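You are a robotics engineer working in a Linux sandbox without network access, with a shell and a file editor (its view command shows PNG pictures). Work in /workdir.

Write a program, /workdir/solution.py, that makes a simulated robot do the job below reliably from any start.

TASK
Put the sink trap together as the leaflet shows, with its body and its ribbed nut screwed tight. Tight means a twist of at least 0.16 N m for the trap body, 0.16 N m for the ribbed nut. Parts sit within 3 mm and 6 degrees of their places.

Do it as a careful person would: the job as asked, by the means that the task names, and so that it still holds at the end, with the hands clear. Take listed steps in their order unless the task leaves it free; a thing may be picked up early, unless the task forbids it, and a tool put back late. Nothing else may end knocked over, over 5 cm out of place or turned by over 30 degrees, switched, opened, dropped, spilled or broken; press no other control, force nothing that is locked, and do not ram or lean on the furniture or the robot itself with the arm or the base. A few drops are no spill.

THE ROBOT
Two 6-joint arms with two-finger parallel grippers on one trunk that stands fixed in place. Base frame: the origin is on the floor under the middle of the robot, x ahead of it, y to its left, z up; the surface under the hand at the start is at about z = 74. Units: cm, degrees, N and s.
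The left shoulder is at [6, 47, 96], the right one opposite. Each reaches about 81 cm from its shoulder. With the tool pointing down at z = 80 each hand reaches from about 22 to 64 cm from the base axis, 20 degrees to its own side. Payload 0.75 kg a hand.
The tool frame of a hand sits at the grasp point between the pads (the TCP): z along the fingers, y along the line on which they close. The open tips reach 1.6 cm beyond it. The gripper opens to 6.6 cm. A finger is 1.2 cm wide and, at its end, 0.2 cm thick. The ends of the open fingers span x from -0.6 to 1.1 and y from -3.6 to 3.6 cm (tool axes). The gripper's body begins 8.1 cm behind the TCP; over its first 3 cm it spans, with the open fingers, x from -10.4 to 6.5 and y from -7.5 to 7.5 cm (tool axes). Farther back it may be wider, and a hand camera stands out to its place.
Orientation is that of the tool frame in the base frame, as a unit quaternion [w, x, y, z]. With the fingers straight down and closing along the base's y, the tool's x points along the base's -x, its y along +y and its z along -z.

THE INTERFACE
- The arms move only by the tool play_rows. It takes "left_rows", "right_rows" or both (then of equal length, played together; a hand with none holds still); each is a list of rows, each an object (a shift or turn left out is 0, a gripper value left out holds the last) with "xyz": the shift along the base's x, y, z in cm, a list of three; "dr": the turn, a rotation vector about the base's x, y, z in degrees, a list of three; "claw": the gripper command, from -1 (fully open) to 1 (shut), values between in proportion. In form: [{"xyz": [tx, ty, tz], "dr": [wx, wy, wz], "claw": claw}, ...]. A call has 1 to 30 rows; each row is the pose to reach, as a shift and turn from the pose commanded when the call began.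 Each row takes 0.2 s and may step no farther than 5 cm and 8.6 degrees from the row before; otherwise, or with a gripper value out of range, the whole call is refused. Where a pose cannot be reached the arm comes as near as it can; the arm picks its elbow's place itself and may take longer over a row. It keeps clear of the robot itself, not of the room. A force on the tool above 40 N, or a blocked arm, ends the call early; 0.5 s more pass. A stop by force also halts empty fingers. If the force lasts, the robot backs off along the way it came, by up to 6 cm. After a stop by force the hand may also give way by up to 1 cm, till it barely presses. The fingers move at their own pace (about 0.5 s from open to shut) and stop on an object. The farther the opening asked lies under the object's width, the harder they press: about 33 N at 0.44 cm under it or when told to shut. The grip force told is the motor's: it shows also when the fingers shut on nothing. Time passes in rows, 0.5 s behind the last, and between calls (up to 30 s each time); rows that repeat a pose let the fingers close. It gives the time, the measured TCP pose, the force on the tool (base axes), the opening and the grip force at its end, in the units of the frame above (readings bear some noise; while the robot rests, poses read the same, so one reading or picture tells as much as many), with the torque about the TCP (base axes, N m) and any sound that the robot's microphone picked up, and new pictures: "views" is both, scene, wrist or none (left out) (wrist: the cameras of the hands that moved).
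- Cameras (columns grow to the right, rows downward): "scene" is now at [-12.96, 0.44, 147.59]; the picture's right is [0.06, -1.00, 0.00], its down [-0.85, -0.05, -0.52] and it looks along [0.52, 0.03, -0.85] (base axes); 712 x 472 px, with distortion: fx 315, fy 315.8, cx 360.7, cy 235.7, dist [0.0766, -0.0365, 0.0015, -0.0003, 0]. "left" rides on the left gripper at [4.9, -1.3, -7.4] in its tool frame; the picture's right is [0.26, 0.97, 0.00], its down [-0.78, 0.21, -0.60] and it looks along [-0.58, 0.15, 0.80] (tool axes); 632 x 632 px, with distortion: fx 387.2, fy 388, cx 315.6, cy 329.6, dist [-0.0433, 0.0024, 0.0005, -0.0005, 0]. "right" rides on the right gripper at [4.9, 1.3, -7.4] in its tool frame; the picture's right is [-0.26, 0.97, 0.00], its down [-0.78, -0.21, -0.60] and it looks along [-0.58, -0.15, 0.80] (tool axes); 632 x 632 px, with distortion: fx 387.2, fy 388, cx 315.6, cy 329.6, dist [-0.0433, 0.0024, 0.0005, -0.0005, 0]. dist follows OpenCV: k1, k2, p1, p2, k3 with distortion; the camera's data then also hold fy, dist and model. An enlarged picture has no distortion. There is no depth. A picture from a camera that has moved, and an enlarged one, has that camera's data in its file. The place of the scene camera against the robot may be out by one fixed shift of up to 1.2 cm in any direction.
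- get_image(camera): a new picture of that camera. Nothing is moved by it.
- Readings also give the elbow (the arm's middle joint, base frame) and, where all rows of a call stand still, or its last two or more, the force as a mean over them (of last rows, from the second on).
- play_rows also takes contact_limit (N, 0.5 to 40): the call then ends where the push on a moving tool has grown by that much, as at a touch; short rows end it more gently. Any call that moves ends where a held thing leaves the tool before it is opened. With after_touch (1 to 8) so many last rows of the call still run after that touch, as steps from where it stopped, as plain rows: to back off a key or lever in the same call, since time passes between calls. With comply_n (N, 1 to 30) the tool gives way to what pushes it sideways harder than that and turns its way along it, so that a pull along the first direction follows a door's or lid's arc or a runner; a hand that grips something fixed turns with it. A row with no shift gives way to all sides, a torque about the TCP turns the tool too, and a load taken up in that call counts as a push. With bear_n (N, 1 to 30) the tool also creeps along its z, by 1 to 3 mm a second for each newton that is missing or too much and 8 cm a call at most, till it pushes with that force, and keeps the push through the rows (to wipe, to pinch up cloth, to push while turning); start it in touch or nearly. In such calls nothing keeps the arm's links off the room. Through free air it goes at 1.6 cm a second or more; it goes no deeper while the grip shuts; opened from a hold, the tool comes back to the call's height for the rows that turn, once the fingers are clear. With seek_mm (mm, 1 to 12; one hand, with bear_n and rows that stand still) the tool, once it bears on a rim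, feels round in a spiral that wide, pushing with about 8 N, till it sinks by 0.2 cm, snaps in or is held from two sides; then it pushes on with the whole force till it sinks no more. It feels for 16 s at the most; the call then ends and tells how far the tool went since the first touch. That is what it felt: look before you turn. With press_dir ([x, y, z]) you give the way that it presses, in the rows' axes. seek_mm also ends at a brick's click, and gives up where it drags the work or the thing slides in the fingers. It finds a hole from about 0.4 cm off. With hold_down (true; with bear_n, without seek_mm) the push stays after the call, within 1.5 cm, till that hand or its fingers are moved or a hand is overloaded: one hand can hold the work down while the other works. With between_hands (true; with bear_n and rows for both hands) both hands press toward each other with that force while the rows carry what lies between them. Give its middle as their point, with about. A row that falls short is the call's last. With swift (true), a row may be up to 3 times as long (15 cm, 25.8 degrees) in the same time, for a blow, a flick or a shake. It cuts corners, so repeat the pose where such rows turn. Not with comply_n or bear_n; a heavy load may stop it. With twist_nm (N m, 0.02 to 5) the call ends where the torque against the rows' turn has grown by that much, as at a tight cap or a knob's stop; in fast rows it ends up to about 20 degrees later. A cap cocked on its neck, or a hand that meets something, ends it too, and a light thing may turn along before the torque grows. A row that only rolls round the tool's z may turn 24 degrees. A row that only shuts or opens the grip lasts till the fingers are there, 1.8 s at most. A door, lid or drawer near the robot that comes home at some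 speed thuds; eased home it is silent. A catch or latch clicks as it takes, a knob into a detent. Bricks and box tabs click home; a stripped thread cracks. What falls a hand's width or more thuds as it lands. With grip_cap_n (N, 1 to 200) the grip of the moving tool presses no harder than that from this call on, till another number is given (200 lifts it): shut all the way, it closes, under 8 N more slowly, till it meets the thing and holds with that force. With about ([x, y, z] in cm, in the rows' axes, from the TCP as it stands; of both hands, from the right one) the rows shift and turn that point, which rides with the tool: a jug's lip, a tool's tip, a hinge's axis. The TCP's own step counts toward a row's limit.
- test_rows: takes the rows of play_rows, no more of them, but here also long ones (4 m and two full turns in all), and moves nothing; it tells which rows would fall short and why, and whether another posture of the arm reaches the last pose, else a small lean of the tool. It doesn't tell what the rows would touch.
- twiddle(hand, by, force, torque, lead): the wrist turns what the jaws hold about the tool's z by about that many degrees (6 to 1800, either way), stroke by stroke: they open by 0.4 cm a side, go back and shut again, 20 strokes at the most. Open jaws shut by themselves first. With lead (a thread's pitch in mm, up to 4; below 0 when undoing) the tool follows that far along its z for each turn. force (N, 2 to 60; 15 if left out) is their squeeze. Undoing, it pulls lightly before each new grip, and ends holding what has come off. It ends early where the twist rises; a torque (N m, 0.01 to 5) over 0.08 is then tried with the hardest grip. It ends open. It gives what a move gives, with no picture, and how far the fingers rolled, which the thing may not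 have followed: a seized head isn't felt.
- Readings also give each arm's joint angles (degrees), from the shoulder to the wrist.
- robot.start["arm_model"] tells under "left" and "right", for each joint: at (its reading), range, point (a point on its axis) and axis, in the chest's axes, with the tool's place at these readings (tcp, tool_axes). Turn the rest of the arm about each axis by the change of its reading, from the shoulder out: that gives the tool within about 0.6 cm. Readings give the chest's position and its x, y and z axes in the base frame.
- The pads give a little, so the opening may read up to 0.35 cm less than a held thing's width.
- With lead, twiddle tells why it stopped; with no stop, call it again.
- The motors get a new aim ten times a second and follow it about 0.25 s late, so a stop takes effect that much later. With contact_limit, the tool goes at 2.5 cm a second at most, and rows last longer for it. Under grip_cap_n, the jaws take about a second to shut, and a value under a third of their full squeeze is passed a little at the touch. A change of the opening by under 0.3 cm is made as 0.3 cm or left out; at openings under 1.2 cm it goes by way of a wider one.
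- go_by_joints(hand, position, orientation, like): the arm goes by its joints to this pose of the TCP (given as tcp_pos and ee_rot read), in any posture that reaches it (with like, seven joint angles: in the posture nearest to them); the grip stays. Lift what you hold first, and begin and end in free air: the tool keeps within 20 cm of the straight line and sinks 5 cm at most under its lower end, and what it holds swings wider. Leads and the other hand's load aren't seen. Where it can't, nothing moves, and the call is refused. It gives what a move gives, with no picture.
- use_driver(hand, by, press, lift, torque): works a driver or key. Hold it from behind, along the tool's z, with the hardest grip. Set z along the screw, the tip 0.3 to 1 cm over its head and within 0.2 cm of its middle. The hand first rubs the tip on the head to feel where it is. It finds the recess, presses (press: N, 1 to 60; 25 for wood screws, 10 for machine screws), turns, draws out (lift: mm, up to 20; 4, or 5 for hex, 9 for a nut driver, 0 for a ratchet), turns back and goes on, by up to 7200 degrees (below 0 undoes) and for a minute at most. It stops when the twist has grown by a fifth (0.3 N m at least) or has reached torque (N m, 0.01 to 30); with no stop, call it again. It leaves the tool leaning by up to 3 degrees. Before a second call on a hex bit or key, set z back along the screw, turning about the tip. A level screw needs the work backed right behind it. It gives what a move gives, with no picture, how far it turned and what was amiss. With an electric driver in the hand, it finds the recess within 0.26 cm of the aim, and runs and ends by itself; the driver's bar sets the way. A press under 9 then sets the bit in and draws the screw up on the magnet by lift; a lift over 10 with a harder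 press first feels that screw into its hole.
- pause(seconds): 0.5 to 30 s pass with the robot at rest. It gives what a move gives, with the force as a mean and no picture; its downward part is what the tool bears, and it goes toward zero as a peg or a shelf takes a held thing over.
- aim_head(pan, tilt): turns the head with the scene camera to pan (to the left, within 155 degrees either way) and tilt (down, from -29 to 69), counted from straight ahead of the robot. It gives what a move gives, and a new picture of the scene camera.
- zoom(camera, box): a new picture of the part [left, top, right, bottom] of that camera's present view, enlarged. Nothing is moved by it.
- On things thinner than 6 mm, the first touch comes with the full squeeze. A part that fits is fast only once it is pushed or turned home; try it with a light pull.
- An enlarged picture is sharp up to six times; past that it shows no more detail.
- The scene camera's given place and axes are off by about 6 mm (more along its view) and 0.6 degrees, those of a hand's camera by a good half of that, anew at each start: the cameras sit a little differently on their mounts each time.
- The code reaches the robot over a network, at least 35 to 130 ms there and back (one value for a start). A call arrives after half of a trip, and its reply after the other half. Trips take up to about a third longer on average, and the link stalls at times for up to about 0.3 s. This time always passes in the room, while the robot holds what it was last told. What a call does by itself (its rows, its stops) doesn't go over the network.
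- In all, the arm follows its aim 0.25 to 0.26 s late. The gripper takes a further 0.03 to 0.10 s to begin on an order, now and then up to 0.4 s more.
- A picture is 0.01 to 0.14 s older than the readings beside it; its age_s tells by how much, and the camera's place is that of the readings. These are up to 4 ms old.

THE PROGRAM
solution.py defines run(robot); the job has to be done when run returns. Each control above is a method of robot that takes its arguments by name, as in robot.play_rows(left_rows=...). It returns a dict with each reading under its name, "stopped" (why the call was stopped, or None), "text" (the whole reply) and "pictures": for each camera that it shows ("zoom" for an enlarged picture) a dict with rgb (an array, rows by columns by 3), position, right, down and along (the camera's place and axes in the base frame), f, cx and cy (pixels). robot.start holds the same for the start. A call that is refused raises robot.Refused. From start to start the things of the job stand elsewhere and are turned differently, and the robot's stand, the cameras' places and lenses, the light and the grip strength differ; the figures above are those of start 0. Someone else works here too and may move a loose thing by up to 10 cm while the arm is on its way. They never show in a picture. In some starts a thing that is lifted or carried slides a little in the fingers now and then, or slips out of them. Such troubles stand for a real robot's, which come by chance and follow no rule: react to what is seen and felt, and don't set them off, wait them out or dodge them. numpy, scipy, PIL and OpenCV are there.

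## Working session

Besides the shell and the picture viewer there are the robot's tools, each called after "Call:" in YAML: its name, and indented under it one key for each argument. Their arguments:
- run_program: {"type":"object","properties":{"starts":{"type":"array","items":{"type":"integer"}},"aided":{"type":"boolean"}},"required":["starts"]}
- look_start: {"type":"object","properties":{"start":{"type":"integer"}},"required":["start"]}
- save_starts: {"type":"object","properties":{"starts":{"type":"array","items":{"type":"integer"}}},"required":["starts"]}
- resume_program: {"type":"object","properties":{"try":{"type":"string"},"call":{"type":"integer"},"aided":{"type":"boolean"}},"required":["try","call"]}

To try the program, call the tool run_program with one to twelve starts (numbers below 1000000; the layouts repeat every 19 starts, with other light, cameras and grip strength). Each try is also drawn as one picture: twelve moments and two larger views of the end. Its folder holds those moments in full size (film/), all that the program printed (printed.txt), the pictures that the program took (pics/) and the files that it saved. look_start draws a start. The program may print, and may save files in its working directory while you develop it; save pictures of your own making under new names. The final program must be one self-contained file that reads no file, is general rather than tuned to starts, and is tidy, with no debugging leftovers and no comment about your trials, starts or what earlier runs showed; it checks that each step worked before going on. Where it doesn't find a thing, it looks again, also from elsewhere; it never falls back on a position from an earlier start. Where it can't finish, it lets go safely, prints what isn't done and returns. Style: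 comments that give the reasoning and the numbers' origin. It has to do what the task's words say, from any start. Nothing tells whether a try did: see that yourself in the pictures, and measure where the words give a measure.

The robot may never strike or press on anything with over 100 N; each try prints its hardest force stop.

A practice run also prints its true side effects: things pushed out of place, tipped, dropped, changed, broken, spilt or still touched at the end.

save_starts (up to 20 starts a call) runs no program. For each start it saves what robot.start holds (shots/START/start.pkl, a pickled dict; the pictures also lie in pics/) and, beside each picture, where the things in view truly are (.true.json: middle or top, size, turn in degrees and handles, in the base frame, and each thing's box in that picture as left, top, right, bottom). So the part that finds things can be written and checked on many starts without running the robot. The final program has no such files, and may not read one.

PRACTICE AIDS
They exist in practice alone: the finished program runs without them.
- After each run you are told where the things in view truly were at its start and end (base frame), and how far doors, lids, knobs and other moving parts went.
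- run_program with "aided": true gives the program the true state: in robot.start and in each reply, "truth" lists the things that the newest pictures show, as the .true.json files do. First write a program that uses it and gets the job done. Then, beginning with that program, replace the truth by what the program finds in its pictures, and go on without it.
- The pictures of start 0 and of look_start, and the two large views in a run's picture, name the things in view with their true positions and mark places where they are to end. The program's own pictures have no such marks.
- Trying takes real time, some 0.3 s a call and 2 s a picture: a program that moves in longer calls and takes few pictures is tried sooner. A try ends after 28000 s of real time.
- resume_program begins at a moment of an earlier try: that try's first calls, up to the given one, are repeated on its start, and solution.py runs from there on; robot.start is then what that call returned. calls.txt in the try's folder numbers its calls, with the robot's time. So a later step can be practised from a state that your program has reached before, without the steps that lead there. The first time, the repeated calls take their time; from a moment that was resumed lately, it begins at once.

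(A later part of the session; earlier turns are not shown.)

```bash
cd /workdir && cat src/e_arm.py
```

```text
# ------------------------------------------------------------------------------------------
# Moving.  The joints are waist, shoulder, elbow, forearm roll, wrist pitch and tool roll.
# ------------------------------------------------------------------------------------------
UPPER_ARM, FOREARM, HAND, CRANK = 30.59, 30.0, 19.97, 11.23     # from the robot's arm_model
# Inside the joints' ranges, and clear of the stretched elbow and the straight wrist.
LOWEST = np.array([-170, -95, 24, -168, 12, -172])
HIGHEST = np.array([170, 66, 170, 168, 120, 172])
MIRRORED = np.array([1, 0, 0, 1, 0, 1])     # the left arm reads these joints the other way round
SHOULDER, ROLL = np.eye(6)[[1, 5]]


class Arm:
    """One arm.  Its poses and angles are the true ones as far as they are known, not the read."""

    def __init__(self, robot, side, belief):
        self.robot, self.side, self.belief = robot, side, belief
        self.sign = 1 if side == "left" else -1
        self.shoulder = np.array(robot.start["chest position"]) + [6, 47 * self.sign, 0]
        self.offset = belief.add(Angles(), [1.0, 1.5, 1.5, 2.5, 2.5, 2.5])      # true less read
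        self.note(robot.start)
        self.command = self.read.copy()     # the angles that the robot is commanding
        self.slack = 0.1                    # the waist's friction as a shift of the tool; it is learnt
        self.load = None                    # the part that it holds
        self.parking = pose([30, 38 * self.sign, 107], DOWN)     # hides none of the board
        self.parked = False
        self.other = self.stopped = None

    def note(self, reply):
        def reading(name):
            return reply[f"{self.side}_{name}"]
        w, x, y, z = reading("ee_rot")
        axes = Rotation.from_quat([x, y, z, w]).as_matrix()
        # The angles and the quaternion are rounded to 0.1 degree and the place to 0.1 mm;
        # together they give the angles several times finer.
        self.posture = list(reading("joint angles"))
        told = np.delete(self.posture, 2) * np.where(MIRRORED, -self.sign, 1)
        tool, weights = self.tool(told), np.array([[8.0]] * 3 + [[1.0]] * 3)
        miss = np.r_[reading("tcp_pos") - tool[:3, 3], turn_of(axes @ tool[:3, :3].T)]
        slope = self.jacobian(told, tool[:3, 3]) * weights
        self.read = told + np.linalg.solve(slope.T @ slope + np.eye(6), slope.T @ (miss * weights[:, 0]))
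        self.read_pose = self.tool(self.read)
        self.force = np.array(reply.get(f"{self.side}_mean force", reading("force")), float)
        self.twist = -axes[:, 2] @ reading("torque")        # what the roll joint alone bears
        self.width = reading("gripper_width")

    def chain(self, angles):
        """The tool's pose, and each joint's axis and a point on it."""
        waist = yaw(angles[0])
        fore = waist @ pitch(angles[1] + angles[2])
        rolled = fore @ yaw(angles[3])
        tool = rolled @ pitch(angles[4]) @ yaw(angles[5])
        elbow = self.shoulder + UPPER_ARM * (waist @ pitch(angles[1] + CRANK))[:, 2]
        wrist = elbow + FOREARM * fore[:, 2]
        return (pose(wrist + HAND * tool[:, 2], tool),
                np.array([UP, waist[:, 1], waist[:, 1], fore[:, 2], rolled[:, 1], tool[:, 2]]),
                np.array([self.shoulder, self.shoulder, elbow, wrist, wrist, wrist]))

    def tool(self, angles):
        return self.chain(angles)[0]

    def solve(self, tool):
        """The angles for a pose of the tool, elbow up; out of reach, those of the stretched arm."""
        to_wrist = tool[:3, 3] - HAND * tool[:3, 2] - self.shoulder
        bend = np.arccos(min((to_wrist @ to_wrist - UPPER_ARM ** 2 - FOREARM ** 2)
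                             / (2 * UPPER_ARM * FOREARM), 1.0))
        waist = bearing(to_wrist)
        shoulder = np.degrees(np.arctan2(length(to_wrist[:2]), to_wrist[2]) - np.arctan2(
            FOREARM * np.sin(bend), UPPER_ARM + FOREARM * np.cos(bend))) - CRANK
        elbow = np.degrees(bend) + CRANK
        rest = (yaw(waist) @ pitch(shoulder + elbow)).T @ tool[:3, :3]
        return np.r_[waist, shoulder, elbow, np.degrees([np.arctan2(rest[1, 2], rest[0, 2]),
                                                         np.arccos(np.clip(rest[2, 2], -1, 1)),
                                                         np.arctan2(rest[2, 1], -rest[2, 0])])]

    def freedom(self, angles):
        """How many degrees the angles are from the nearest limit."""
        read = angles - self.offset.value
        return min((read - LOWEST).min(), (HIGHEST - read).min())

    @property
    def angles(self):
        return self.read + self.offset.value

    @property
    def pose(self):
        return self.tool(self.angles)

    def jacobian(self, angles, point):
        _, axes, origins = self.chain(angles)
        return np.r_[np.radians(np.cross(axes, point - origins)).T, axes.T]

    def slope(self, point, size):
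        result = np.zeros((6, size))
        result[:, self.offset.slot] = self.jacobian(self.angles, point)
        return result

    def call(self, control, **arguments):
        try:
            reply = control(**arguments)
        except self.robot.Refused as refusal:
            self.stopped = f"refused: {refusal}"
            return
        self.stopped = reply.get("stopped")
        self.note(reply)
        self.other.note(reply)

    def play(self, rows, **options):
        self.call(self.robot.play_rows, **{f"{self.side}_rows": rows}, **options)
        if self.stopped:
            self.settle()

    def send(self, commands, **options):
        """Command a list of angles, in rows that the robot takes.  False if it stopped early."""
        before, chain = self.read, [self.command]
        for command in commands:
            step = inverse(self.tool(chain[-1])) @ self.tool(command)
            count = int(max(length(step[:3, 3]) / 4.5, length(turn_of(step[:3, :3])) / 8)) + 1
            chain += list(np.linspace(chain[-1], command, count + 1)[1:])
        self.command = chain[-1]
        for first in range(0, len(chain) - 1, 30):
            start, *poses = [self.tool(command) for command in chain[first:first + 31]]
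            self.play([{"xyz": (at[:3, 3] - start[:3, 3]).tolist(),
                        "dr": turn_of(at[:3, :3] @ start[:3, :3].T).tolist()} for at in poses], **options)
            if self.stopped:
                break
        # The offsets change a little with posture.
        self.belief.loosen(self.offset, 0.01 * np.sqrt(np.abs(self.read - before)[:3].sum()))
        return not self.stopped

    def settle(self):
        """Rows count from a commanded pose that the robot doesn't tell at the start or after a
        stop.  This sets it outright, to what holds the arm where it is."""
        self.command, stopped = self.read + self.lead(self.read, 0), self.stopped
        tool = self.tool(self.command)
        self.call(self.robot.go_by_joints, hand=self.side, like=self.posture, position=tool[:3, 3].tolist(),
                  orientation=np.roll(Rotation.from_matrix(tool[:3, :3]).as_quat(), 1).tolist())
        self.stopped = stopped

    def lead(self, angles, ways):
        """By how much the command has to lie beyond joints that turn these ways (-1 to 1).  The
        sag and the friction were measured by coming to many postures from both sides."""
        reach = length((self.chain(angles)[2][3] - self.shoulder)[:2])
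        sideways = np.prod(np.sin(np.radians(angles[3:5])))
        sag = np.array([0, 0.03 * reach, 0.33, -0.38 * sideways, 0.06, 0])
        return np.array([0.18, 0.27 + 0.019 * reach, 0.36, 0.18, 0.3, 0.2]) * ways - sag

    def follow(self, path, sinking=False, **options):
        """Go through a list of angles.  The command leads each moving joint by its friction, so
        that the joint itself keeps to the path.  In the end the lead is taken back, or the joint
        would creep on; with sinking, the joints that will lower the tool keep theirs."""
        goals = np.array(path) - self.offset.value
        ways = np.clip(np.diff(np.r_[[self.read], goals], axis=0) / 0.03, -1, 1)
        ways[-1] = np.clip((goals[-1] - np.r_[[self.read], goals][-4:][0]) / 0.03, -1, 1)
        kept = ways[-1] * sinking * (np.abs(self.sinking(path[-1])) > 0.1)
        commands = [goal + self.lead(goal, way) for goal, way in zip(goals, ways)]
        done = self.send(commands + commands[-1:] + [goals[-1] + self.lead(goals[-1], kept)], **options)
        if done and np.abs(self.read - goals[-1]).max() > 2.5:      # it is held up, or out of reach
            self.settle()
            self.stopped, done = "it fell short", False
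        return done

    def sinking(self, angles):
        """How the joints turn for each cm that the tool sinks."""
        return self.solve(pose(-UP) @ self.tool(angles)) - angles

    def run_up(self, tool):
        """The end of a path that arrives with the joints already turning as they do in sinking."""
        end = self.solve(tool)
        back = np.clip(5 * self.sinking(end), -0.6, 0.6)
        return [end - back * share for share in (1, 1, 0.67, 0.33, 0)]

    def shift(self, steps, **options):
        """Rows that only shift: they scatter by 0.3 mm, rows that also turn by three times that."""
        self.command = self.solve(pose(steps[-1]) @ self.tool(self.command))
        self.play([{"xyz": [float(x) for x in step]} for step in steps], **options)

    def as_read(self, step):
        """The shift that has to be commanded for a true one."""
        change = np.linalg.solve(self.jacobian(self.angles, self.pose[:3, 3]), np.r_[step, 0, 0, 0])
        return (self.jacobian(self.read, self.read_pose[:3, 3]) @ change)[:3]

    def behind(self):
        """How far the tool stays above where its command would sink it in free air.  Each cm of
        that is a push of about 10 N; friction alone accounts for up to 4 mm."""
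        ways = np.sign(self.sinking(self.angles))
        return self.read_pose[2, 3] - self.tool(self.command - self.lead(self.read, ways))[2, 3]

    def glide(self, goal, point, within=0.03):
        """Sink in steps till a point of the tool frame is at goal, steering sideways on the way.
        Returns False if the tool comes to bear on something before."""
        free = np.clip(self.force[2], 4, 6)         # what the joints' friction alone reads as
        for _ in range(30):
            here = apply(self.pose, point)
            miss = goal - here
            if miss[2] > -0.08:
                return True
            outward = heading(self.angles[0])
            across = np.cross(UP, outward)
            sideways = miss @ across * (abs(miss @ across) > within)
            # Outward it is steered by the elbow, which answers at once only while it is turning.
            gain = 0.7 * min(1.0, abs(self.sinking(self.angles)[2]) / 0.8)
            step = gain * (miss @ outward) * outward + sideways * across
            step[2] = min(max(miss[2], np.clip(0.4 * miss[2], -1.0, -0.25)), -0.12)
            # The waist rests amid its friction; a brief extra shift takes it to the edge and over.
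            nudge = across * np.sign(sideways) * self.slack
            step = self.as_read(step)
            self.shift([0.5 * step + nudge, step + nudge, step + nudge, step])
            overshoot = ((apply(self.pose, point) - here) @ across - sideways) * np.sign(sideways)
            self.slack = float(np.clip(self.slack - 0.25 * overshoot, 0.03, 0.25))
            if self.stopped or self.behind() > (0.15 if self.force[2] > free + 4 else 0.8):
                break
        return False

    def sidestep(self, goal, point):
        """Shift on the level till a point of the tool frame is at goal, or just past it."""
        way = unit((goal - apply(self.pose, point)) * [1, 1, 0])
        for _ in range(6):
            miss = (goal - apply(self.pose, point)) @ way
            if miss < 0.04:
                break
            step, nudge = self.as_read(0.8 * miss * way), self.slack * way
            self.shift([0.5 * step + nudge, step + nudge, step + nudge, step])

    def rock(self, point, vector, drop):
        """Turn slowly about a point of the tool frame while that sinks a little.  The command is
        only added to, since coming to it anew would put the tool up to 3 mm off in height."""
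        start = self.pose
        path = np.array([self.solve(about(apply(start, point), share * vector, -share * drop * UP) @ start)
                         for share in np.linspace(0.05, 1, 20)]) - self.angles
        nudge = (self.lead(self.read, np.sign(path[-1])) - self.lead(self.read, 0)) * MIRRORED
        self.send([*(self.command + path + nudge), self.command + path[-1] + nudge, self.command + path[-1]])

    def push(self, force):
        """What the command needs on top to press the upright tool down with a force.  Shoulder
        and elbow give 4.6 and 4 N m for each degree by which they are held back."""
        levers = np.degrees(self.jacobian(self.angles, self.pose[:3, 3])[2]) / 100
        return -force * levers * [0, 1 / 4.6, 1 / 4.0, 0, 0, 0]

    def by_joints(self, start, end):
        """A path that turns all joints evenly, starting and ending gently."""
        far = length(self.tool(end)[:3, 3] - self.tool(start)[:3, 3])
        count = int(max(far / 2.2, np.abs(end - start).max() / 4.5)) + 2
        return [start + (end - start) * (1 - np.cos(np.pi * i / count)) / 2 for i in range(1, count + 1)]

    def straight(self, start, end, step=0.8):
        """A path on which the tool goes in a straight line between two poses."""
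        shift, vector = end[:3, 3] - start[:3, 3], turn_of(end[:3, :3] @ start[:3, :3].T)
        count = int(max(length(shift) / step, length(vector) / 4)) + 1
        return [self.solve(about(start[:3, 3], vector * i / count, shift * i / count) @ start)
                for i in range(1, count + 1)]

    def open_to(self, width):
        self.play([{"claw": float(np.clip(1 - 2 * width / WIDEST, -1, 1))}] * 3)
```

```bash
cd /workdir && cat src/f_world.py
```

```text
# ------------------------------------------------------------------------------------------
# The workplace: where things are, from the pictures.
# ------------------------------------------------------------------------------------------
TABLE, BOARD, BOARD_SIZE = 74.0, 74.8, np.array([32.0, 86.0])       # the board is 8 mm thick
BARS = 0.8                      # the rings lie on two bars each, this high
# The parts' tints less the board's, and how far they stray with the light and the view.
WHITE, BLACK = (0.05, 0.35, -0.02), (-0.85, 0.25, -0.02)
TINTS = {BOWL: WHITE, BASKET: (-0.7, 0.07, 0.23), SEAL: BLACK, BODY: (0.25, 0.35, -0.02),
         PIPE: (-0.15, 0.27, -0.02), WASHER: (-0.4, 1.15, -0.16), NUT: WHITE, SOCKET: WHITE,
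         GRID: (-0.3, 0.37, -0.02), STOPPER: BLACK}
TINT_SPREAD = np.array([0.4, 0.25, 0.1])


def attitudes(shape):
    """The ways in which a part can rest on a flat top, each with whether its bearing matters."""
    ways = [(np.eye(3), shape is BODY)]
    if shape in (BOWL, NUT, SOCKET, GRID):
        ways.append((pitch(180), False))
    if shape is BODY:       # on its side it rolls by 11 degrees either way, till the outlet bears
        ways += [(turn([90 * way, 0, 0]) @ yaw(-11 * way), True) for way in (1, -1)]
        ways.append((pitch(25.3), True))        # propped on its rim and the outlet's end
    elif shape not in (SEAL, WASHER, GRID):     # a tapered one lies with its axis off the level
        ways.append((pitch(90 - {BASKET: 3, SOCKET: 11, STOPPER: -19}.get(shape, 0)), True))
    return ways


def resting(shape, axes, middle, level=BOARD):
    """The pose of a part with these axes, its middle over a place and its lowest point on a level."""
    place = np.r_[middle[:2], 0] - axes @ shape.middle
    return pose([*place[:2], level - (shape.skin @ axes[2]).min()], axes)


def tint_misfit(tint, expected):
    return np.square((tint - expected) / TINT_SPREAD).sum(-1)


def various(entries, count):
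    """The first of some (merit, thing, view), but no more than three at one place."""
    kept = []
    for entry in entries:
        if len(kept) < count and sum(length(entry[1].middle - other[1].middle) < 3 for other in kept) < 3:
            kept.append(entry)
    return kept


class World:
    def __init__(self, robot):
        self.robot, self.belief = robot, Belief()
        self.arms = [Arm(robot, side, self.belief) for side in ("left", "right")]
        for arm, other in zip(self.arms, self.arms[::-1]):
            arm.other = other
            # The task gives the mounts' errors: some 3 mm and 0.3 degrees.
            arm.camera = self.belief.add(Camera(arm.side, robot.start["pictures"][arm.side], arm),
                                         [0.3, 0.3, 0.4, 0.3, 0.3, 0.3])
            arm.fingers = self.belief.add(Part(FINGERS[1], fingers_at(WIDEST), arm), 0.0)
        picture = robot.aim_head(pan=0, tilt=50)["pictures"]["scene"]
        self.scene = self.belief.add(Camera("scene", picture), [1.0, 1.0, 1.0, 0.7, 0.7, 0.7])
        self.parts = {shape: self.belief.add(Part(shape), 0.0) for shape in PARTS}
        self.board = None       # its near right and far left corners
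        self.bars = []          # points on the bars that the rings lie on
        self.site = None        # where the trap is built
        self.prepared = False   # whether the arms' errors have been learnt
        self.combed = 0         # how often the hands' cameras have searched the board

    def picture(self, camera, points=None):
        """A new view from a camera: all of it, or enlarged round some points."""
        wide = camera.wide
        if points is None:
            view = View(self.robot.get_image(camera=camera.name)["pictures"][camera.name])
        else:
            wide.pose = camera.pose
            pixels, size = wide.project(points), np.array([wide.width, wide.height])
            low, high = np.clip(pixels.min(0), 0, size), np.clip(pixels.max(0), 0, size)
            half = size * np.clip(((high - low) / size).max(), 1 / 6, 1) / 2
            middle = np.clip((low + high) / 2, half, size - half)
            frame = np.r_[middle - half, middle + half].astype(int).tolist()
            view = View(self.robot.zoom(camera=camera.name, box=frame)["pictures"]["zoom"])
        view.camera, view.pose = camera, camera.pose
        return view

    def in_the_way(self, camera, part):
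        """All that may hide a part from a camera."""
        things = [other.thing() for other in self.parts.values() if other.found and other is not part]
        for arm in self.arms:
            if part is not arm.fingers:
                things.append(Thing(fingers_at(arm.width), arm.pose))
            if camera is not arm.camera:
                things.append(Thing([(PALM, np.eye(4))], arm.pose))
        return things

    def doubt(self, camera, part):
        """How the part's pose against the camera hangs on the belief, its covariance, and what
        the edges' noise doesn't cover: the models' sizes tell the distance to 0.5 % only."""
        middle, size = apply(part.pose, part.pivot), len(self.belief.cov)
        slope, sight = part.slope(middle, size) - camera.slope(middle, size), middle - camera.pose[:3, 3]
        floor = np.diag(np.square([0.01] * 3 + [0.3] * 3))
        floor[:3, :3] += 0.005 ** 2 * np.outer(sight, sight)
        return slope, slope @ self.belief.cov @ slope.T, floor

    def fit(self, view, part):
        """A part's outline laid on a view's edges near where it is believed to be; None where too
        little of it would show to tell."""
        view.pose, thing = view.camera.pose, part.thing()
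        others = self.in_the_way(view.camera, part)
        if thing.outline(view, others)[3].sum() < 6:
            return None
        _, doubt, floor = self.doubt(view.camera, part)
        locate(view, thing, others, 2.5 * doubt + 9 * floor)
        return thing

    def measure(self, view, part, match=0.4):
        """Learn from a part's fit.  Returns whether it is there, or None if the view can't tell.
        A true fit has 50 to 90 % of its outline on edges, the bare board gives under 20 %."""
        thing = self.fit(view, part)
        return thing and bool(thing.match > match and thing.seen > 5 and self.learn(view, part, thing))

    def measure_from(self, guesses, spread, views, part):
        """Measure a part anew from the best of several guesses of its pose on its carrier."""
        def merit(guess):
            part.local = guess
            things = [self.fit(view, part) for view in views]
            return sum((thing.match - 0.3) * thing.seen for thing in things if thing)
        self.belief.forget(part, spread)
        part.local = max(guesses, key=merit) if len(guesses) > 1 else guesses[0]
        return any([self.measure(view, part) for view in views])

    def learn(self, view, part, thing):
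        """The filter's update by a fit, unless that lies too far from what was expected."""
        normal, pull = thing.evidence
        normal = normal + 1e-6 * np.eye(6)
        fit, total = inverse(view.pose) @ thing.pose, np.zeros(len(self.belief.cov))
        for _ in range(3):      # the first errors are several degrees, so the update is iterated
            view.pose = view.camera.pose
            slope, doubt, floor = self.doubt(view.camera, part)
            evidence = pull + normal @ (part.thing().motion_to(view.pose @ fit) + slope @ total)
            blend = np.linalg.inv(np.eye(6) + normal @ (doubt + floor))
            surprise = np.linalg.solve(normal, evidence) @ blend @ evidence
            if surprise > 40 and not total.any():       # chance gives some 6, hardly ever 25
                return False
            gain = self.belief.cov @ slope.T @ blend
            self.belief.nudge(gain @ evidence - total)
            total = gain @ evidence
        cov = self.belief.cov - gain @ normal @ slope @ self.belief.cov
        self.belief.cov = (cov + cov.T) / 2
        return True

    def find_board(self):
        """The board is the rectangle of its size that is bluest inside its rim against outside."""
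        view = self.picture(self.scene)
        ground = np.stack(np.meshgrid(np.arange(10, 90, 0.5), np.arange(-70, 70, 0.5), [BOARD],
                                      indexing="ij"), -1)[:, :, 0]
        pixels = view.project(ground.reshape(-1, 3)).reshape(*ground.shape[:2], 2).astype(np.float32)
        colour = np.log(cv2.remap(view.rgb, pixels, None, cv2.INTER_LINEAR) + 10.0)
        sizes = [(2 * BOARD_SIZE[::-1] + more).astype(int) for more in (-7, 1, 9)]      # bands of 2 cm
        sums = [cv2.boxFilter(colour[..., 2] - colour[..., 0], -1, size.tolist(), normalize=False)
                for size in sizes]
        inside, outside = np.diff(sums, axis=0) / np.diff(np.prod(sizes, axis=1))[:, None, None]
        best = np.unravel_index(np.argmax(inside - outside), inside.shape)
        if (inside - outside)[best] < 0.1:      # the board gives about 0.3
            raise Trouble("the board isn't to be seen")
        self.board = ground[best][:2] + np.outer([-0.5, 0.5], BOARD_SIZE)

    def level(self, points, margin=0.0):
        """The height of what lies under some points: the board, taken wider by margin, or the table."""
        over = np.all((points[..., :2] > self.board[0] - margin) & (points[..., :2] < self.board[1] + margin), -1)
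        return np.where(over, BOARD, TABLE)

    def places(self, step, margin):
        """Points step apart all over the board and a margin round it."""
        xs, ys = (np.linspace(low - margin, high + margin, int((high - low + 2 * margin) / step) + 2)
                  for low, high in self.board.T)
        return np.array([(x, y, BOARD) for x in xs for y in ys])

    def tiles(self):
        """Four enlarged views that cover the board, and overlap by more than any part's size."""
        x, y = self.board.mean(0)
        return [self.picture(self.scene, np.array([(x + dx, y + along + dy, z) for dy in (-17, 17)
                                                   for dx, z in ((-21, TABLE), (21, TABLE + 6))]))
                for along in (-33, -11, 11, 33)]

    def trap(self):
        return [part for part in self.parts.values() if part.fitted]

    def lose(self, part):
        """A part isn't where it was, and so neither is what it carried."""
        part.found, part.fitted, part.carrier, part.tight = False, False, None, 0.0
        for other in self.parts.values():
            if other.carrier is part:
                self.lose(other)

    def with_riders(self, part):
        """A part, and for the bowl all that is fitted to it."""
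        return self.trap() if part.shape is BOWL and part.fitted else [part]

    def riders(self, part):
        return [(other.shape, inverse(part.pose) @ other.pose) for other in self.with_riders(part)]

    def tipped(self, shape, place):
        """The axes of a part that stands half over the board's edge near a place, if one is near."""
        beyond = np.r_[self.board[0] - place[:2], place[:2] - self.board[1]]
        angle = np.degrees(np.arcsin(min((BOARD - TABLE) / shape.radius, 0.4)))
        return [turn(angle * heading(270 + 90 * side)) for side in np.flatnonzero(np.abs(beyond) < 6)]

    def candidates(self, views, part, margin):
        """The likeliest poses of a part, or of the trap so far, on the board or within a margin."""
        shape, members = part.shape, self.riders(part)
        ways = [(np.eye(3), self.parts[BODY].fitted)] if len(members) > 1 else attitudes(shape)
        ways = [[yaw(angle) @ axes for angle in range(0, 360, 15 if matters else 360)] for axes, matters in ways]
        # An outline keeps its form over a sixth of the distance from the camera.
        step = min(np.linalg.norm(self.places(4, 0) - views[0].place, axis=1)) / 6
        rough = [[] for _ in range(len(ways) + 1)]
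        for place in self.places(step, margin):
            view = min(views, key=lambda view: view.off_middle(place))
            level = self.level(place, 2.5) + BARS / 2 * (shape in RINGS)
            starts = [(kind, resting(shape, axes, place, level)) for kind, way in enumerate(ways) for axes in way]
            starts += [(-1, resting(shape, axes, place, TABLE)) for axes in self.tipped(shape, place)]
            # At under 7 pixels to the cm, the rims of a part run together.
            for kind, start in starts if view.off_middle(place) < 1 and view.scale(place) > 7 else ():
                thing = Thing(members, start)
                for merit, move in slide_search(view, thing, (), 0.6 * step, rough=True):
                    moved = view.on_level(view.project(apply(move, thing.middle)), thing.middle[2])[0]
                    if self.level(moved, margin + 3) == BOARD and (kind >= 0 or self.level(moved, -2.5) < BOARD):
                        rough[kind].append((merit, Thing(members, pose(moved - thing.middle) @ start), view))
        board = {view: view.tint(self.places(2, -1)) for view in views}

        def merit_of(match, thing, view):
            return match - 0.1 * tint_misfit(view.tint(thing.face(view)) - board[view], TINTS[shape])
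        for kind, entries in enumerate(rough):
            entries = various(sorted(entries, key=lambda entry: -entry[0]), 40)
            for _, thing, _ in various(sorted(entries, key=lambda entry: -merit_of(*entry)), 12):
                view, start = min(views, key=lambda view: view.off_middle(thing.middle)), thing.pose
                others = [other for other in self.in_the_way(view.camera, part) if other.may_hide(view.place, thing)]
                settle(view, thing, others, start, np.diag(np.square(self.spread(part, start))),
                       reaches=(0.5, 0.3, 0.2, 0.12, 0.07, 0.05))
                # The plainest account is preferred: a part that stands, and as it was guessed to.
                # Long edges, as the board's, fit a lying part's sides but not its ends.
                strained = 0.05 * (kind > 0 and shape is not BODY) + 0.004 * abs(lean(thing.pose) - lean(start))
                strained += 0.1 * sum(length((thing.middle - wrong)[:2]) < 6 for wrong in part.denied)
                if (thing.seen > 8 and self.level(thing.middle, margin) == BOARD
                        and view.shows(view.project(skin(members, thing.pose))).mean() > 0.8):
                    yield merit_of((thing.match + thing.least_match) / 2, thing, view) - strained, part, thing, view

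    def spread(self, part, at):
        """How well a part's pose is known from its resting on something alone."""
        low = apply(at, part.shape.skin)
        low = low[low[:, 2] < low[:, 2].min() + 1]
        # The scene camera may be out by 1.5 cm, and a part that is over the board's edge tips.
        if (self.level(low, -1.0) < self.level(low, 2.5)).any():
            return 3, 3, 0.5, 10, 10, 10
        if part.shape in RINGS:         # it may be on its bars or beside them
            return 3, 3, 0.4, 3, 3, 1
        return (3, 3, 0.02, 0.1, 0.1, 10) if abs(at[2, 2]) > 0.99 else (3, 3, 0.1, 3, 3, 10)

    def search(self, views, parts, margin=2.0):
        """Find some parts anywhere.  The fits that account for the most outline come first, and
        what they hide or stand on is no longer open to the others."""
        for part in self.trap():
            part.found = self.parts[BOWL].found
        # A white part on the white table is fainter than any other part's edges, so those go.
        for view in views if parts else ():
            view.blank([skin([member], thing.pose) for thing in self.in_the_way(view.camera, None)
                        for member in thing.members])
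        fits = [fit for part in parts for fit in self.candidates(views, part, margin) if fit[0] > 0.25]
        for part in parts:
            part.hint = None
        for merit, part, thing, view in sorted(fits, key=lambda fit: (0.2 - fit[0]) * np.sqrt(fit[2].seen)):
            others = self.in_the_way(view.camera, part)
            if (part.found or part.hint is not None or len(thing.face(view, others)) < 0.5 * len(thing.face(view))
                    or any(gap(other.members, other.pose, skin(thing.members, thing.pose)) < -0.4 for other in others)):
                continue
            if merit < 0.4:     # wrong fits come to 0.35, and so may a true one on the white table
                part.hint = thing.middle
                continue
            spread = self.spread(part, thing.pose)
            locate(view, thing, others, np.diag(np.minimum(spread, [0.5] * 3 + [5] * 3) ** 2))
            part.local, part.finder = thing.pose, view.camera
            if spread[3] < 1:
                part.local = resting(part.shape, upright(thing.pose)[:3, :3], thing.middle, self.level(thing.middle))
            self.belief.forget(part, spread)
            part.found = self.learn(view, part, thing)
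        for part in self.trap():
            part.found = self.parts[BOWL].found
```

```bash
cd /workdir && cat src/g_plan.py
```

```text
# ------------------------------------------------------------------------------------------
# Planning: grips and routes that keep clear of everything.
# ------------------------------------------------------------------------------------------
PINCH = np.array([0.35, 0.0, 1.15])     # the middle of the fingertips, in the tool frame
# Where each part is gripped: its width there and the height on its axis.
GRIPS = {BOWL: (5.8, 3.0), BASKET: (1.0, 6.0), SEAL: (0.34, 0.4), BODY: (3.94, 6.9), PIPE: (3.2, 5.0),
         WASHER: (0.31, 0.66), NUT: (4.92, 1.3), SOCKET: (5.44, 3.5), GRID: (6.0, 1.6), STOPPER: (1.8, 2.6)}
# The rubber rings squash and slide out of a grip across them, so they are pinched by the wall,
# at this radius, and as high up as will hold them.
WALLS = {SEAL: 2.73, WASHER: 1.8}
Plan = collections.namedtuple("Plan", "cost arm grip goal", defaults=(np.inf, None, None, None))


def grips(shape, at):
    """The grips on a part at a pose, as (cost, tool in the part's frame), in groups that differ
    by a turn about its axis.  The fingers point downward and close nearly on the level."""
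    up = at[2, :3]
    slants = (0, 10, 20, 30) if shape in RINGS else (0, 15, 25, 35, 45, 55, 65, 75, 90, 115, 135)
    # Slanted by some 28 degrees, the hand's camera looks under the part at what it goes onto.
    liked = 8 if shape in RINGS else 28
    for slant in sorted({*slants, *np.negative(slants) * (shape not in RINGS)}, key=lambda s: abs(s - liked)):
        for wall in (1, -1) if shape in RINGS else (0,):
            group = []
            for side in bearing(up) + np.arange(0, 360, 15):
                axes = yaw(side) @ pitch(-slant) @ DOWN
                if up @ axes[:, 2] < -0.4 and abs(up @ axes[:, 1]) < 0.4:
                    place = GRIPS[shape][1] * UP + wall * WALLS.get(shape, 0) * axes[:, 1]
                    cost = abs(abs(slant) - liked) / 20 + 0.6 * (slant < 0) + 4 * abs(up @ axes[:, 1])
                    group.append((cost, pose(place - axes @ PINCH, axes)))
            yield group


def spins(at):
    return [at @ pose(axes=yaw(angle)) for angle in range(0, 360, 15)]


def opening(shape):
    return min(GRIPS[shape][0] + (1.0 if shape in RINGS else 2.2), WIDEST)


def hand(width):
    return fingers_at(width) + [(PALM, np.eye(4))]


def skin(members, at):
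    return np.concatenate([apply(at @ place, shape.skin) for shape, place in members])


def gap(members, at, points):
    """From some shapes at a pose to the nearest of some points (3 cm if it is farther)."""
    local, least = apply(inverse(at), points), 3.0
    for shape, place in members:
        near = local[np.square(local - apply(place, shape.centre)).sum(1) < (shape.size + 3) ** 2]
        for solid in shape.solids if len(near) else ():
            least = min(least, solid.distance(apply(inverse(place @ solid.frame), near)).min())
    return least


class Room:
    """All that an arm has to keep clear of, as things stand.  The fingers may come right up to
    the parts that are at hand, and those that are gone don't count."""

    def __init__(self, world, arm, at_hand=(), gone=()):
        self.world, self.arm = world, arm
        held = world.with_riders(arm.load) if arm.load else []
        parts = [part for part in world.parts.values() if (part.found or part.fitted) and part not in held]
        links = arm.other.chain(arm.other.angles)[2]
        rods = np.r_[np.linspace(links[1], links[2], 12), np.linspace(links[2], links[3], 12)]
        self.points = np.concatenate(
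            [skin(part.members, part.pose) for part in parts if part not in (*at_hand, *gone)]
            + [skin(hand(arm.other.width), arm.other.pose)]
            + world.bars * (not at_hand or at_hand[0].shape not in RINGS)
            + [rods + 4 * way for way in np.r_[np.eye(3), -np.eye(3)]])
        self.near = np.concatenate([np.zeros((0, 3))] + [skin(part.members, part.pose) for part in at_hand])
        # The leaflet leans back by 30 degrees from 2 cm behind the board, or behind a part that
        # lies there; the wall is 17 cm to the right; the robot's deck and its arms' bases are near.
        (_, right), (far, _) = world.board
        foot = max([far + 1.5] + [skin(part.members, part.pose)[:, 0].max() + 1 for part in parts])
        self.furniture = [Block([(foot + x + 0.45 * z, y, TABLE + z) for x in (0, 50)
                                 for y in (-90, 90) for z in (0, 30)]),
                          box((-50, 150), (right - 60, right - 16), (0, 200)),
                          box((-50, 17.5), (-90, 90), (0, 83.5)),
                          box((-10, 16), (37, 57), (0, 100)), box((-10, 16), (-57, -37), (0, 100))]

    def clearance(self, angles, width, load=()):
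        """The least gap round the forearm, the hand and its load.  The fingertips and the load may
        come down to the ground, so their height counts 1 cm more."""
        tool, _, (_, _, elbow, wrist, _, _) = self.arm.chain(angles)
        palm, rest = skin([(PALM, np.eye(4))], tool), skin(fingers_at(width) + list(load), tool)
        along = np.clip((self.points - elbow) @ unit(wrist - elbow), 0, FOREARM)
        forearm = np.linalg.norm(self.points - elbow - np.outer(along, unit(wrist - elbow)), axis=1).min() - 4
        return min(palm[:, 2].min() - BOARD, (rest[:, 2] - self.world.level(rest, 1)).min() + 1, forearm,
                   gap(hand(width) + list(load), tool, self.points),
                   *[piece.distance(np.r_[palm[::3], rest[::3]]).min() for piece in self.furniture])

    def cost(self, tool):
        """How awkward a pose is for the arm: near a limit, or with the forearm rolled, which brings
        more joints and their friction into a fine move.  The waist steers best, so the fingers
        had better close across the arm."""
        angles = self.arm.solve(tool)
        freedom = self.arm.freedom(angles)
        return np.inf if freedom < 0 else (4 * max(0, 1 - freedom / 12) ** 2 + (angles[3] / 60) ** 2
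                                           + 0.4 * abs(tool[:3, 1] @ heading(angles[0])))

    def best(self, choices, width, lift, bound=np.inf):
        """Of some (cost, tool pose, load, anything) the cheapest cost and its last item, once the
        arm and the clearance are counted, there and on the way down from lift cm higher."""
        best = (bound, None)
        priced = [(cost + self.cost(tool), tool, *rest) for cost, tool, *rest in choices]
        for cost, tool, load, item in sorted(priced, key=lambda choice: choice[0]):
            if cost >= best[0]:
                break
            cost += 0.5 * self.cost(pose(lift * UP) @ tool)
            room = 3.0
            for at in [pose(share * lift * UP) @ tool for share in (0, 0.3, 1)]:
                if cost < best[0] and room > 0.4:
                    room = min(room, self.clearance(self.arm.solve(at), width, load),
                               gap([(PALM, np.eye(4))], at, self.near),
                               20 * gap(fingers_at(width), at, self.near))
            cost += 4 * max(0, 1.3 - room) + 0.3 * max(0, 2.5 - room)
            if room > 0.4 and cost < best[0]:
                best = (cost, item)
        return best if best[1] is not None else (np.inf, None)

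    def route(self, goal, width, load):
        """A path by the joints to some angles, raised by the shoulder just where it has to be."""
        arm = self.arm
        path = np.array([arm.angles] + arm.by_joints(arm.angles, goal))
        places = np.array([arm.tool(angles)[:3, 3] for angles in path])
        gone = np.r_[0, np.cumsum(np.linalg.norm(np.diff(places, axis=0), axis=1)
                                  + 0.2 * np.abs(np.diff(path[:, 3:], axis=0)).max(1))]
        # 2 cm of room covers the corners that the joints cut; the two ends may have less.
        first, last = (self.clearance(angles, width, load) for angles in path[[0, -1]])
        if last < 0:
            return None
        wanted = np.minimum(2.0, np.minimum(first + 0.4 * gone, last + 0.4 * (gone[-1] - gone)) - 0.05)
        lifts = np.zeros(len(path))
        while True:
            smooth = (lifts - 1.2 * np.abs(gone[:, None] - gone)).max(1)
            raised = path - np.outer(smooth, SHOULDER)
            tight = [i for i, angles in enumerate(raised) if self.clearance(angles, width, load) < wanted[i]]
            if not tight:
                break
            lifts[tight] = smooth[tight] + 2
            if lifts.max() > 40:
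                return None
        corners = [path[0], *raised, path[-1]]
        return [step for a, b in zip(corners, corners[1:])
                for step in np.linspace(a, b, int(abs(b[1] - a[1]) / 3) + 2)[1:]
                ] if smooth.any() else list(path[1:])


class Planner(World):
    def plan(self, part, start, goals, lift, bound=np.inf):
        """The best arm and grip to take a part from a pose to one of some goals: on the board, or
        on the trap, coming down from lift cm above."""
        stand_in, gone = Part(part.shape, self.riders(part)), self.with_riders(part)
        stand_in.local, best, width = start, Plan(bound), opening(part.shape)
        # A ring that hangs on a tube is taken above the rim, or the tube would be pinched with it.
        floor = apply(part.carrier.pose, part.carrier.shape.height * UP)[2] + 0.4 if (
            part.carrier and part.shape in RINGS) else 0

        def worn(tool):
            """A grip that has come to nothing twice is given up for one that is 25 degrees from it."""
            return 1.5 * max(sum(length(turn_of(tool[:3, :3] @ axes.T)) < 25 for axes in part.gripped) - 1, 0)
        for arm in self.arms:
            here = Room(self, arm, [stand_in] + self.trap() * bool(part.carrier), gone)
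            there = Room(self, arm, self.trap() * bool(lift), gone)
            for group in grips(part.shape, start):
                cost, grip = here.best([(cost + worn(start @ grip), start @ grip, (), grip) for cost, grip in group
                                        if apply(start @ grip, PINCH)[2] > floor], width, 4, best.cost)
                if grip is not None:
                    load = [(shape, inverse(grip) @ at) for shape, at in stand_in.members]
                    cost, goal = there.best([(cost, goal @ grip, load, goal) for goal in goals],
                                            width, lift or 3, best.cost)
                    best = best if goal is None else Plan(cost, arm, grip, goal)
        return best if best.arm else Plan()

    def elbow_room(self, place, part):
        """The gaps on the level from a place to the other parts, and to the bars."""
        clouds = [skin(other.members, other.pose) for other in self.parts.values()
                  if other.found and other not in self.with_riders(part)]
        return [np.array([np.linalg.norm((cloud - place)[:, :2], axis=1).min() for cloud in group])
                for group in (clouds, self.bars)]

    def reaches(self, place):
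        return np.array([length((place - arm.shoulder)[:2]) for arm in self.arms])

    def site_cost(self, place):
        """How poor a place is for building the trap.  An upright hand reaches the nut up to 57 cm
        from its shoulder, a slanted one the top up to 63; a hand needs some 9 cm beside the trap."""
        parts, bars = self.elbow_room(place, self.parts[BOWL])
        reaches = self.reaches(place)
        return (np.square(np.maximum(reaches - 54, 0)).sum() / 25 + 5 * max(reaches.min() - 56.5, 0)
                + np.square(np.maximum(9 - parts, 0)).sum() / 5 + 5 * np.maximum(4.5 - bars, 0).sum()
                + 100 * (parts < 4).sum())

    def clearings(self, part):
        """Poses in which a part can be set down, with room round it and well within reach."""
        def crowding(place):
            parts, bars = self.elbow_room(place, part)
            room = np.r_[parts, bars + 2, length((place - self.site)[:2]) - 5].min() - part.shape.size
            return 3 * max(0, 4 - room)
        free = [(crowding(place), self.reaches(place), place) for place in self.places(2.5, -1.5 - part.shape.size)]
        places = []
        for whose in ([0], [1], [0, 1]) * 2:        # 44 cm from a shoulder is the most comfortable
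            cost, _, place = min(free, key=lambda entry: entry[0] + np.abs(entry[1][whose] - 44).max() / 6)
            free = [entry for entry in free if length(entry[2] - place) > 5]
            places.append((cost, place))
        for cost, place in places:
            towards = bearing(self.arms[np.argmin(self.reaches(place))].shoulder - place)
            for axes, _ in attitudes(part.shape):
                # It is stood upright or laid down; then it is easiest to stand up with its top towards the arm.
                lies = abs(axes[2, 2]) < 0.5
                for side in (0, -50, 50) if lies else (0,) * int(axes[2, 2] == 1):
                    at = resting(part.shape, yaw(towards + side - bearing(axes[:, 2])) @ axes, place)
                    yield cost, [at] if lies and part.shape is BODY else spins(at)

    def relay(self, part, goals=None, lift=0, bound=np.inf):
        """The best way to set a part down elsewhere, so that it can go on to some goals."""
        best = Plan(bound)
        for cost, stops in sorted(self.clearings(part), key=lambda entry: entry[0]):
            first = self.plan(part, part.pose, stops, 0, best.cost - cost)
            if first.arm:
                cost += first.cost
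                cost += self.plan(part, first.goal, goals, lift, best.cost - cost).cost if goals else 0
                best = min(best, first._replace(cost=cost), key=lambda plan: plan.cost)
        return best if best.arm else Plan()
```

```bash
cd /workdir && cat src/h_hands.py
```

```text
# ------------------------------------------------------------------------------------------
# Handling: looking, picking up and putting down.
# ------------------------------------------------------------------------------------------
# How far things may have strayed since they were last seen, the likely case first: a part on the
# board, and one in the fingers (it slides along the pads, and turns about the line between them).
NUDGES = ([0.05, 0.05, 0.01, 0.1, 0.1, 0.5], [0.6, 0.6, 0.3, 4, 4, 8])
SLIDES = ([0.08, 0.01, 0.08, 0.3, 1.5, 0.3], [0.5, 0.05, 0.5, 3, 10, 3])


def corners(points, margin):
    return np.array(list(itertools.product(*zip(points.min(0) - margin, points.max(0) + margin))))


def fits_width(arm, shape):
    """Are the fingers shut on this part?  The pads give by up to 0.35 cm."""
    return max(GRIPS[shape][0] - 0.5, 0.06) < arm.width < GRIPS[shape][0] + (0.12 if shape in RINGS else 0.3)


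class Hands(Planner):
    def load_of(self, arm):
        return [(shape, arm.load.local @ at) for shape, at in self.riders(arm.load)] if arm.load else []

    def move(self, arm, path, sinking=False):
        arm.parked = False
        if not arm.follow(path, sinking):
            raise Trouble(f"the {arm.side} arm was stopped ({arm.stopped})")

    def go(self, arm, tool, sinking=False):
        """Take the tool to a pose by a clear route."""
        end = arm.run_up(tool) if sinking else [arm.solve(tool)]
        if arm.freedom(end[-1]) < -4:
            raise Trouble("a pose is out of reach")
        path = Room(self, arm).route(end[0], arm.width, self.load_of(arm))
        if path is not None:
            self.move(arm, path + end[1:], sinking)
        elif arm.other.parked or arm.other.load:
            raise Trouble("there is no clear way for the arm")
        else:
            self.park(arm.other)
            self.go(arm, tool, sinking)

    def park(self, arm):
        if not arm.parked:
            self.go(arm, arm.parking)
            arm.parked = True

    def withdraw(self, arm, height=None):
        """Rise straight up: by a height, or till the hand and its load are over all beside them."""
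        if height is None:
            lowest = skin(fingers_at(arm.width) + self.load_of(arm), arm.pose)[:, 2].min()
            points = Room(self, arm).points
            beside = points[np.linalg.norm((points - apply(arm.pose, PINCH))[:, :2], axis=1) < 4.5]
            height = np.clip(beside[:, 2].max(initial=0) + 1.2 - lowest, 2, 11)
        self.move(arm, arm.straight(arm.pose, pose(height * UP) @ arm.pose))

    def observe_from(self, arm, point):
        """Put an idle hand's camera where it sees a point from the side, as nearly across the other
        camera's view as may be.  A hand that turns over the point sweeps a circle of 13 cm."""
        room, choices = Room(self, arm), []
        # The point is to show 10 degrees under the picture's middle, below the fingers.
        ray = arm.camera.local[:3, :3] @ unit([0, 0.18, 1])
        for side, slant, far in itertools.product(range(-45, 46, 15), (10, 20, 30, 40), (28, 32, 36)):
            axes = yaw(bearing(point - arm.shoulder) + side) @ pitch(-slant) @ DOWN
            tool = pose(point - axes @ (ray * far + arm.camera.local[:3, 3]), axes)
            apart = abs(wrap(bearing(axes @ ray) - bearing(point - arm.other.camera.pose[:3, 3])))
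            choices.append((abs(apart - 90) / 30 + (40 - slant) / 20 + far / 10 + 0.3 * room.cost(tool), tool))
        for cost, tool in sorted(choices, key=lambda choice: choice[0]):
            sight = np.linspace(apply(tool, arm.camera.local[:3, 3]), point - 4 * UP, 30)[:-6]
            if (cost < np.inf and room.clearance(arm.solve(tool), arm.width) > 2.5
                    and min(piece.distance(sight).min() for piece in room.furniture) > 0.5
                    and np.linalg.norm((skin(hand(arm.width), tool) - point)[:, :2], axis=1).min() > 14.5):
                self.go(arm, tool)
                return True
        return False

    def sight(self, views, part, spreads, hinge=None):
        """Measure a part, granting it ever more freedom till it is seen."""
        for spread in spreads:
            self.belief.loosen(part, spread, hinge)
            if any([self.measure(view, part) for view in views]):
                return True
        return False

    def look_round(self, view):
        """Measure all that stands well inside a view, the nearest first.  Returns who wasn't there.
        While the arm's errors are large a wrong first fit would spoil all the others, so it is
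        taken back unless most of them bear it out."""
        middles = {part: apply(part.pose, part.pivot) for part in self.parts.values() if part.found and not part.carrier}
        parts = sorted((part for part in middles if view.off_middle(middles[part]) < 0.9),
                       key=lambda part: length(middles[part] - view.place))
        before = self.belief.copy()
        for first in range(len(parts)):
            there = {part: self.measure(view, part) for part in parts[first:] + parts[:first]}
            absent = [part for part in parts if there[part] is False]
            if sum(map(bool, there.values())) > len(absent):
                return [part for part in absent if length(middles[part] - view.place) < 35]
            self.belief.revert(before)
        return []

    def calibrate(self, arm):
        """The arm's offsets and its camera's mount are learnt from safely above the parts.  The dark
        fingers show best against the board.  A fit to their outline has 95 % on edges; one that
        takes a finger's cut-out for it has up to 90 %."""
        (near, right), (_, left) = self.board
        arm.open_to(WIDEST)
        seen = False
        for x, y, z, side, slant in ((12, 20, 95, -35, 15), (14, 6, 93, -55, 30), (16, 26, 92, 20, 5)):
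            tool = pose([near + x, (left + right) / 2 + y * arm.sign, z], yaw(side * arm.sign) @ pitch(-slant) @ DOWN)
            if arm.freedom(arm.solve(tool)) > 3:
                self.go(arm, tool)
                view = self.picture(arm.camera)
                seen = self.measure(view, arm.fingers, match=0.92) or seen
                self.look_round(view)
        self.park(arm)
        if not seen:
            raise Trouble(f"the {arm.side} fingers aren't to be made out")

    def missing(self):
        return [part for part in self.parts.values() if not part.found and not part.carrier]

    def survey(self):
        """With the arms out of the way, see that each thing is where it was, and find what isn't."""
        for arm in self.arms:
            self.park(arm)
        views = self.tiles()
        for part in self.parts.values():
            if part.found and not part.carrier:
                self.belief.loosen(part, [0.1, 0.1, 0, 0, 0, 0])
                there = self.measure(min(views, key=lambda view: view.off_middle(part.pose[:3, 3])), part)
                # What only a hand's camera could make out isn't expected to show from here.
                part.found = there is not False or part.finder is not self.scene
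        self.search(views, self.missing())

    def overlook(self, point, attempt):
        """A hand camera's view of a point from 29 cm, in each attempt from another side.  The fingers
        stay 11 cm or more over the board, higher than any part that isn't known to be there."""
        arm = self.arms[np.argmin(self.reaches(point))]
        self.park(arm.other)
        room, ray = Room(self, arm), arm.camera.local[:3, :3] @ unit([0, -0.3, 1])      # above the fingers
        for slant, side in itertools.product((0, 10, 20, -10), np.roll((0, -35, 35), attempt)):
            axes = yaw(bearing(point - arm.shoulder) + side) @ pitch(-slant) @ DOWN
            tool = pose(point - axes @ (ray * 29 + arm.camera.local[:3, 3]), axes)
            if arm.freedom(arm.solve(tool)) > 3 and room.clearance(arm.solve(tool), arm.width) > 2.5:
                self.go(arm, tool)
                return self.picture(arm.camera)
        return None

    def deny(self, part):
        part.denied.append(part.thing().middle)
        part.found, part.carrier = False, None

    def comb(self):
        """Search for what is missing with the hands' cameras, over the board and the table round
        it, beginning where it is suspected or was last seen."""
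        (x, y), sought = self.board.mean(0), self.missing()
        spots = [np.array([x + dx, y + dy, BOARD]) for dx in (-8, 13) for dy in range(-40, 41, 16)]
        spots.sort(key=lambda spot: min(length(spot - part.pose[:3, 3]) for part in sought))
        for spot in [part.hint for part in sought if part.hint is not None] + spots:
            if view := self.missing() and self.overlook(spot, self.combed):
                for other in self.look_round(view):
                    other.found = other.fitted
                missing = self.missing()
                self.search([view], missing, margin=12)
                # A drawing on the leaflet can pass for a part, but not from two sides.
                for part in missing:
                    view = part.found and self.overlook(part.thing().middle, self.combed + 1)
                    if view and self.measure(view, part, match=0.35) is False:
                        self.deny(part)
        for arm in self.arms:
            self.park(arm)
        for part in sought:
            part.sought = not part.found
        self.combed += 1

    def pick(self, part, plan):
        """Look from a little way back and from just above, sink round the part, shut and lift."""
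        arm, shape = plan.arm, part.shape
        part.gripped.append((part.pose @ plan.grip)[:3, :3])
        arm.open_to(opening(shape))
        for back, over, spare in ((5, 2.5, 1.2), (0, 1.3, 0.2)):
            tool = part.pose @ plan.grip @ pose([0, 0, -back])
            points, room = apply(part.pose, shape.skin), Room(self, arm)
            least = max(points[:, 2].max() + over - apply(tool, PINCH)[2], 0)
            hovers = [pose((least + more) * UP) @ tool for more in range(12)]
            self.go(arm, next((at for at in hovers if room.clearance(arm.solve(at), arm.width) > spare), hovers[0]),
                    sinking=True)
            if not self.sight([self.picture(arm.camera, corners(points, 1 + back / 5))], part, NUDGES):
                self.deny(part)
                raise Trouble(f"the {shape.name} isn't where it was")
        mark = apply(part.pose @ plan.grip, PINCH)
        arm.glide(mark, PINCH, within=0.06)
        if length(apply(arm.pose, PINCH) - mark) > 0.5:
            raise Trouble(f"the hand met something at the {shape.name}")
        self.close(arm, part)
        self.withdraw(arm)
        if not self.watch(arm, [arm.camera]):
            raise Trouble(f"the {shape.name} isn't seen in the fingers")

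    def close(self, arm, part):
        arm.open_to(0.0)
        if not fits_width(arm, part.shape):
            raise Trouble(f"the fingers didn't get the {part.shape.name}")
        # The fingers centre the part, and a ring's far side tips up by some 5 degrees.
        local = inverse(arm.pose) @ part.pose
        aside = apply(local, GRIPS[part.shape][1] * UP)[1]
        local[1, 3] += np.sign(aside) * WALLS.get(part.shape, 0) - aside
        spread = [0.15, 0.05, 0.15, 1.5, 2.5, 1.5]
        if part.shape in RINGS:
            local, spread = about(PINCH, [-5 * np.sign(aside), 0, 0]) @ local, [0.15, 0.05, 0.1, 4, 3, 3]
        part.local, part.carrier, arm.load = local, arm, part
        self.belief.forget(part, spread, PINCH)

    def watch(self, arm, cameras, points=()):
        """Measure the load.  Returns the views, which also show some points, if it was seen."""
        part = arm.load
        if not fits_width(arm, part.shape):
            raise Trouble(f"the {part.shape.name} slipped out of the fingers")
        region = np.array([*corners(apply(part.pose, part.shape.skin), 0.7), *points])
        views = [self.picture(camera, region) for camera in cameras]
        return views if self.sight(views, part, SLIDES, PINCH) else None

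    def release(self, arm, support=None):
        part, at = arm.load, arm.load.pose
        arm.open_to(opening(part.shape))
        part.local = inverse(support.pose) @ at if support else at
        part.carrier, arm.load = support, None
        self.belief.forget(part, [0.2, 0.2, 0.1, 2, 2, 3])

    def put_down(self, arm, goal):
        """Set the load down on the board, by touch."""
        part = arm.load
        self.go(arm, pose(3 * UP) @ goal @ inverse(part.local), sinking=True)
        seen = self.watch(arm, [arm.camera])
        tool = goal @ inverse(part.local)
        self.move(arm, arm.run_up(pose(2 * UP) @ tool), sinking=True)
        arm.glide(apply(tool, PINCH) - (0.15 if seen else 1.0) * UP, PINCH, within=0.2)
        self.release(arm)
        part.local = pose((part.pose[:3, 3] - goal[:3, 3]) * [1, 1, 0]) @ goal
        self.belief.forget(part, [0.3, 0.3, *self.spread(part, goal)[2:5], 5])
        self.withdraw(arm)
        part.found = self.sight([self.picture(arm.camera)], part, NUDGES)

    def shift(self, part, plan):
        if not plan.arm:
            raise Trouble(f"there is no way to move the {part.shape.name}")
        self.pick(part, plan)
        self.put_down(plan.arm, plan.goal)

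    def put_away(self, arm):
        """Set the load down wherever the grip that the hand has allows."""
        part, room, load = arm.load, Room(self, arm), self.load_of(arm)
        choices = [(cost, goal @ inverse(part.local), load, goal) for cost, goals in self.clearings(part)
                   for goal in goals]
        _, goal = room.best(choices, opening(part.shape), 3)
        if goal is None:
            raise Trouble(f"there is no place for the {part.shape.name}")
        self.put_down(arm, goal)

    def free(self, arm, anywhere):
        """Get a hand empty and clear after a mishap; if need be it sets its load down where it is."""
        arm.settle()
        part = arm.load
        if part and fits_width(arm, part.shape):
            if not anywhere:
                self.withdraw(arm)
                return self.put_away(arm)
            arm.glide(apply(arm.pose, PINCH) * [1, 1, 0] + TABLE * UP, PINCH, within=0.5)
        if part:
            self.release(arm)
            part.found = False
        if not arm.parked:
            arm.open_to(arm.width + 2)
            self.withdraw(arm)
```

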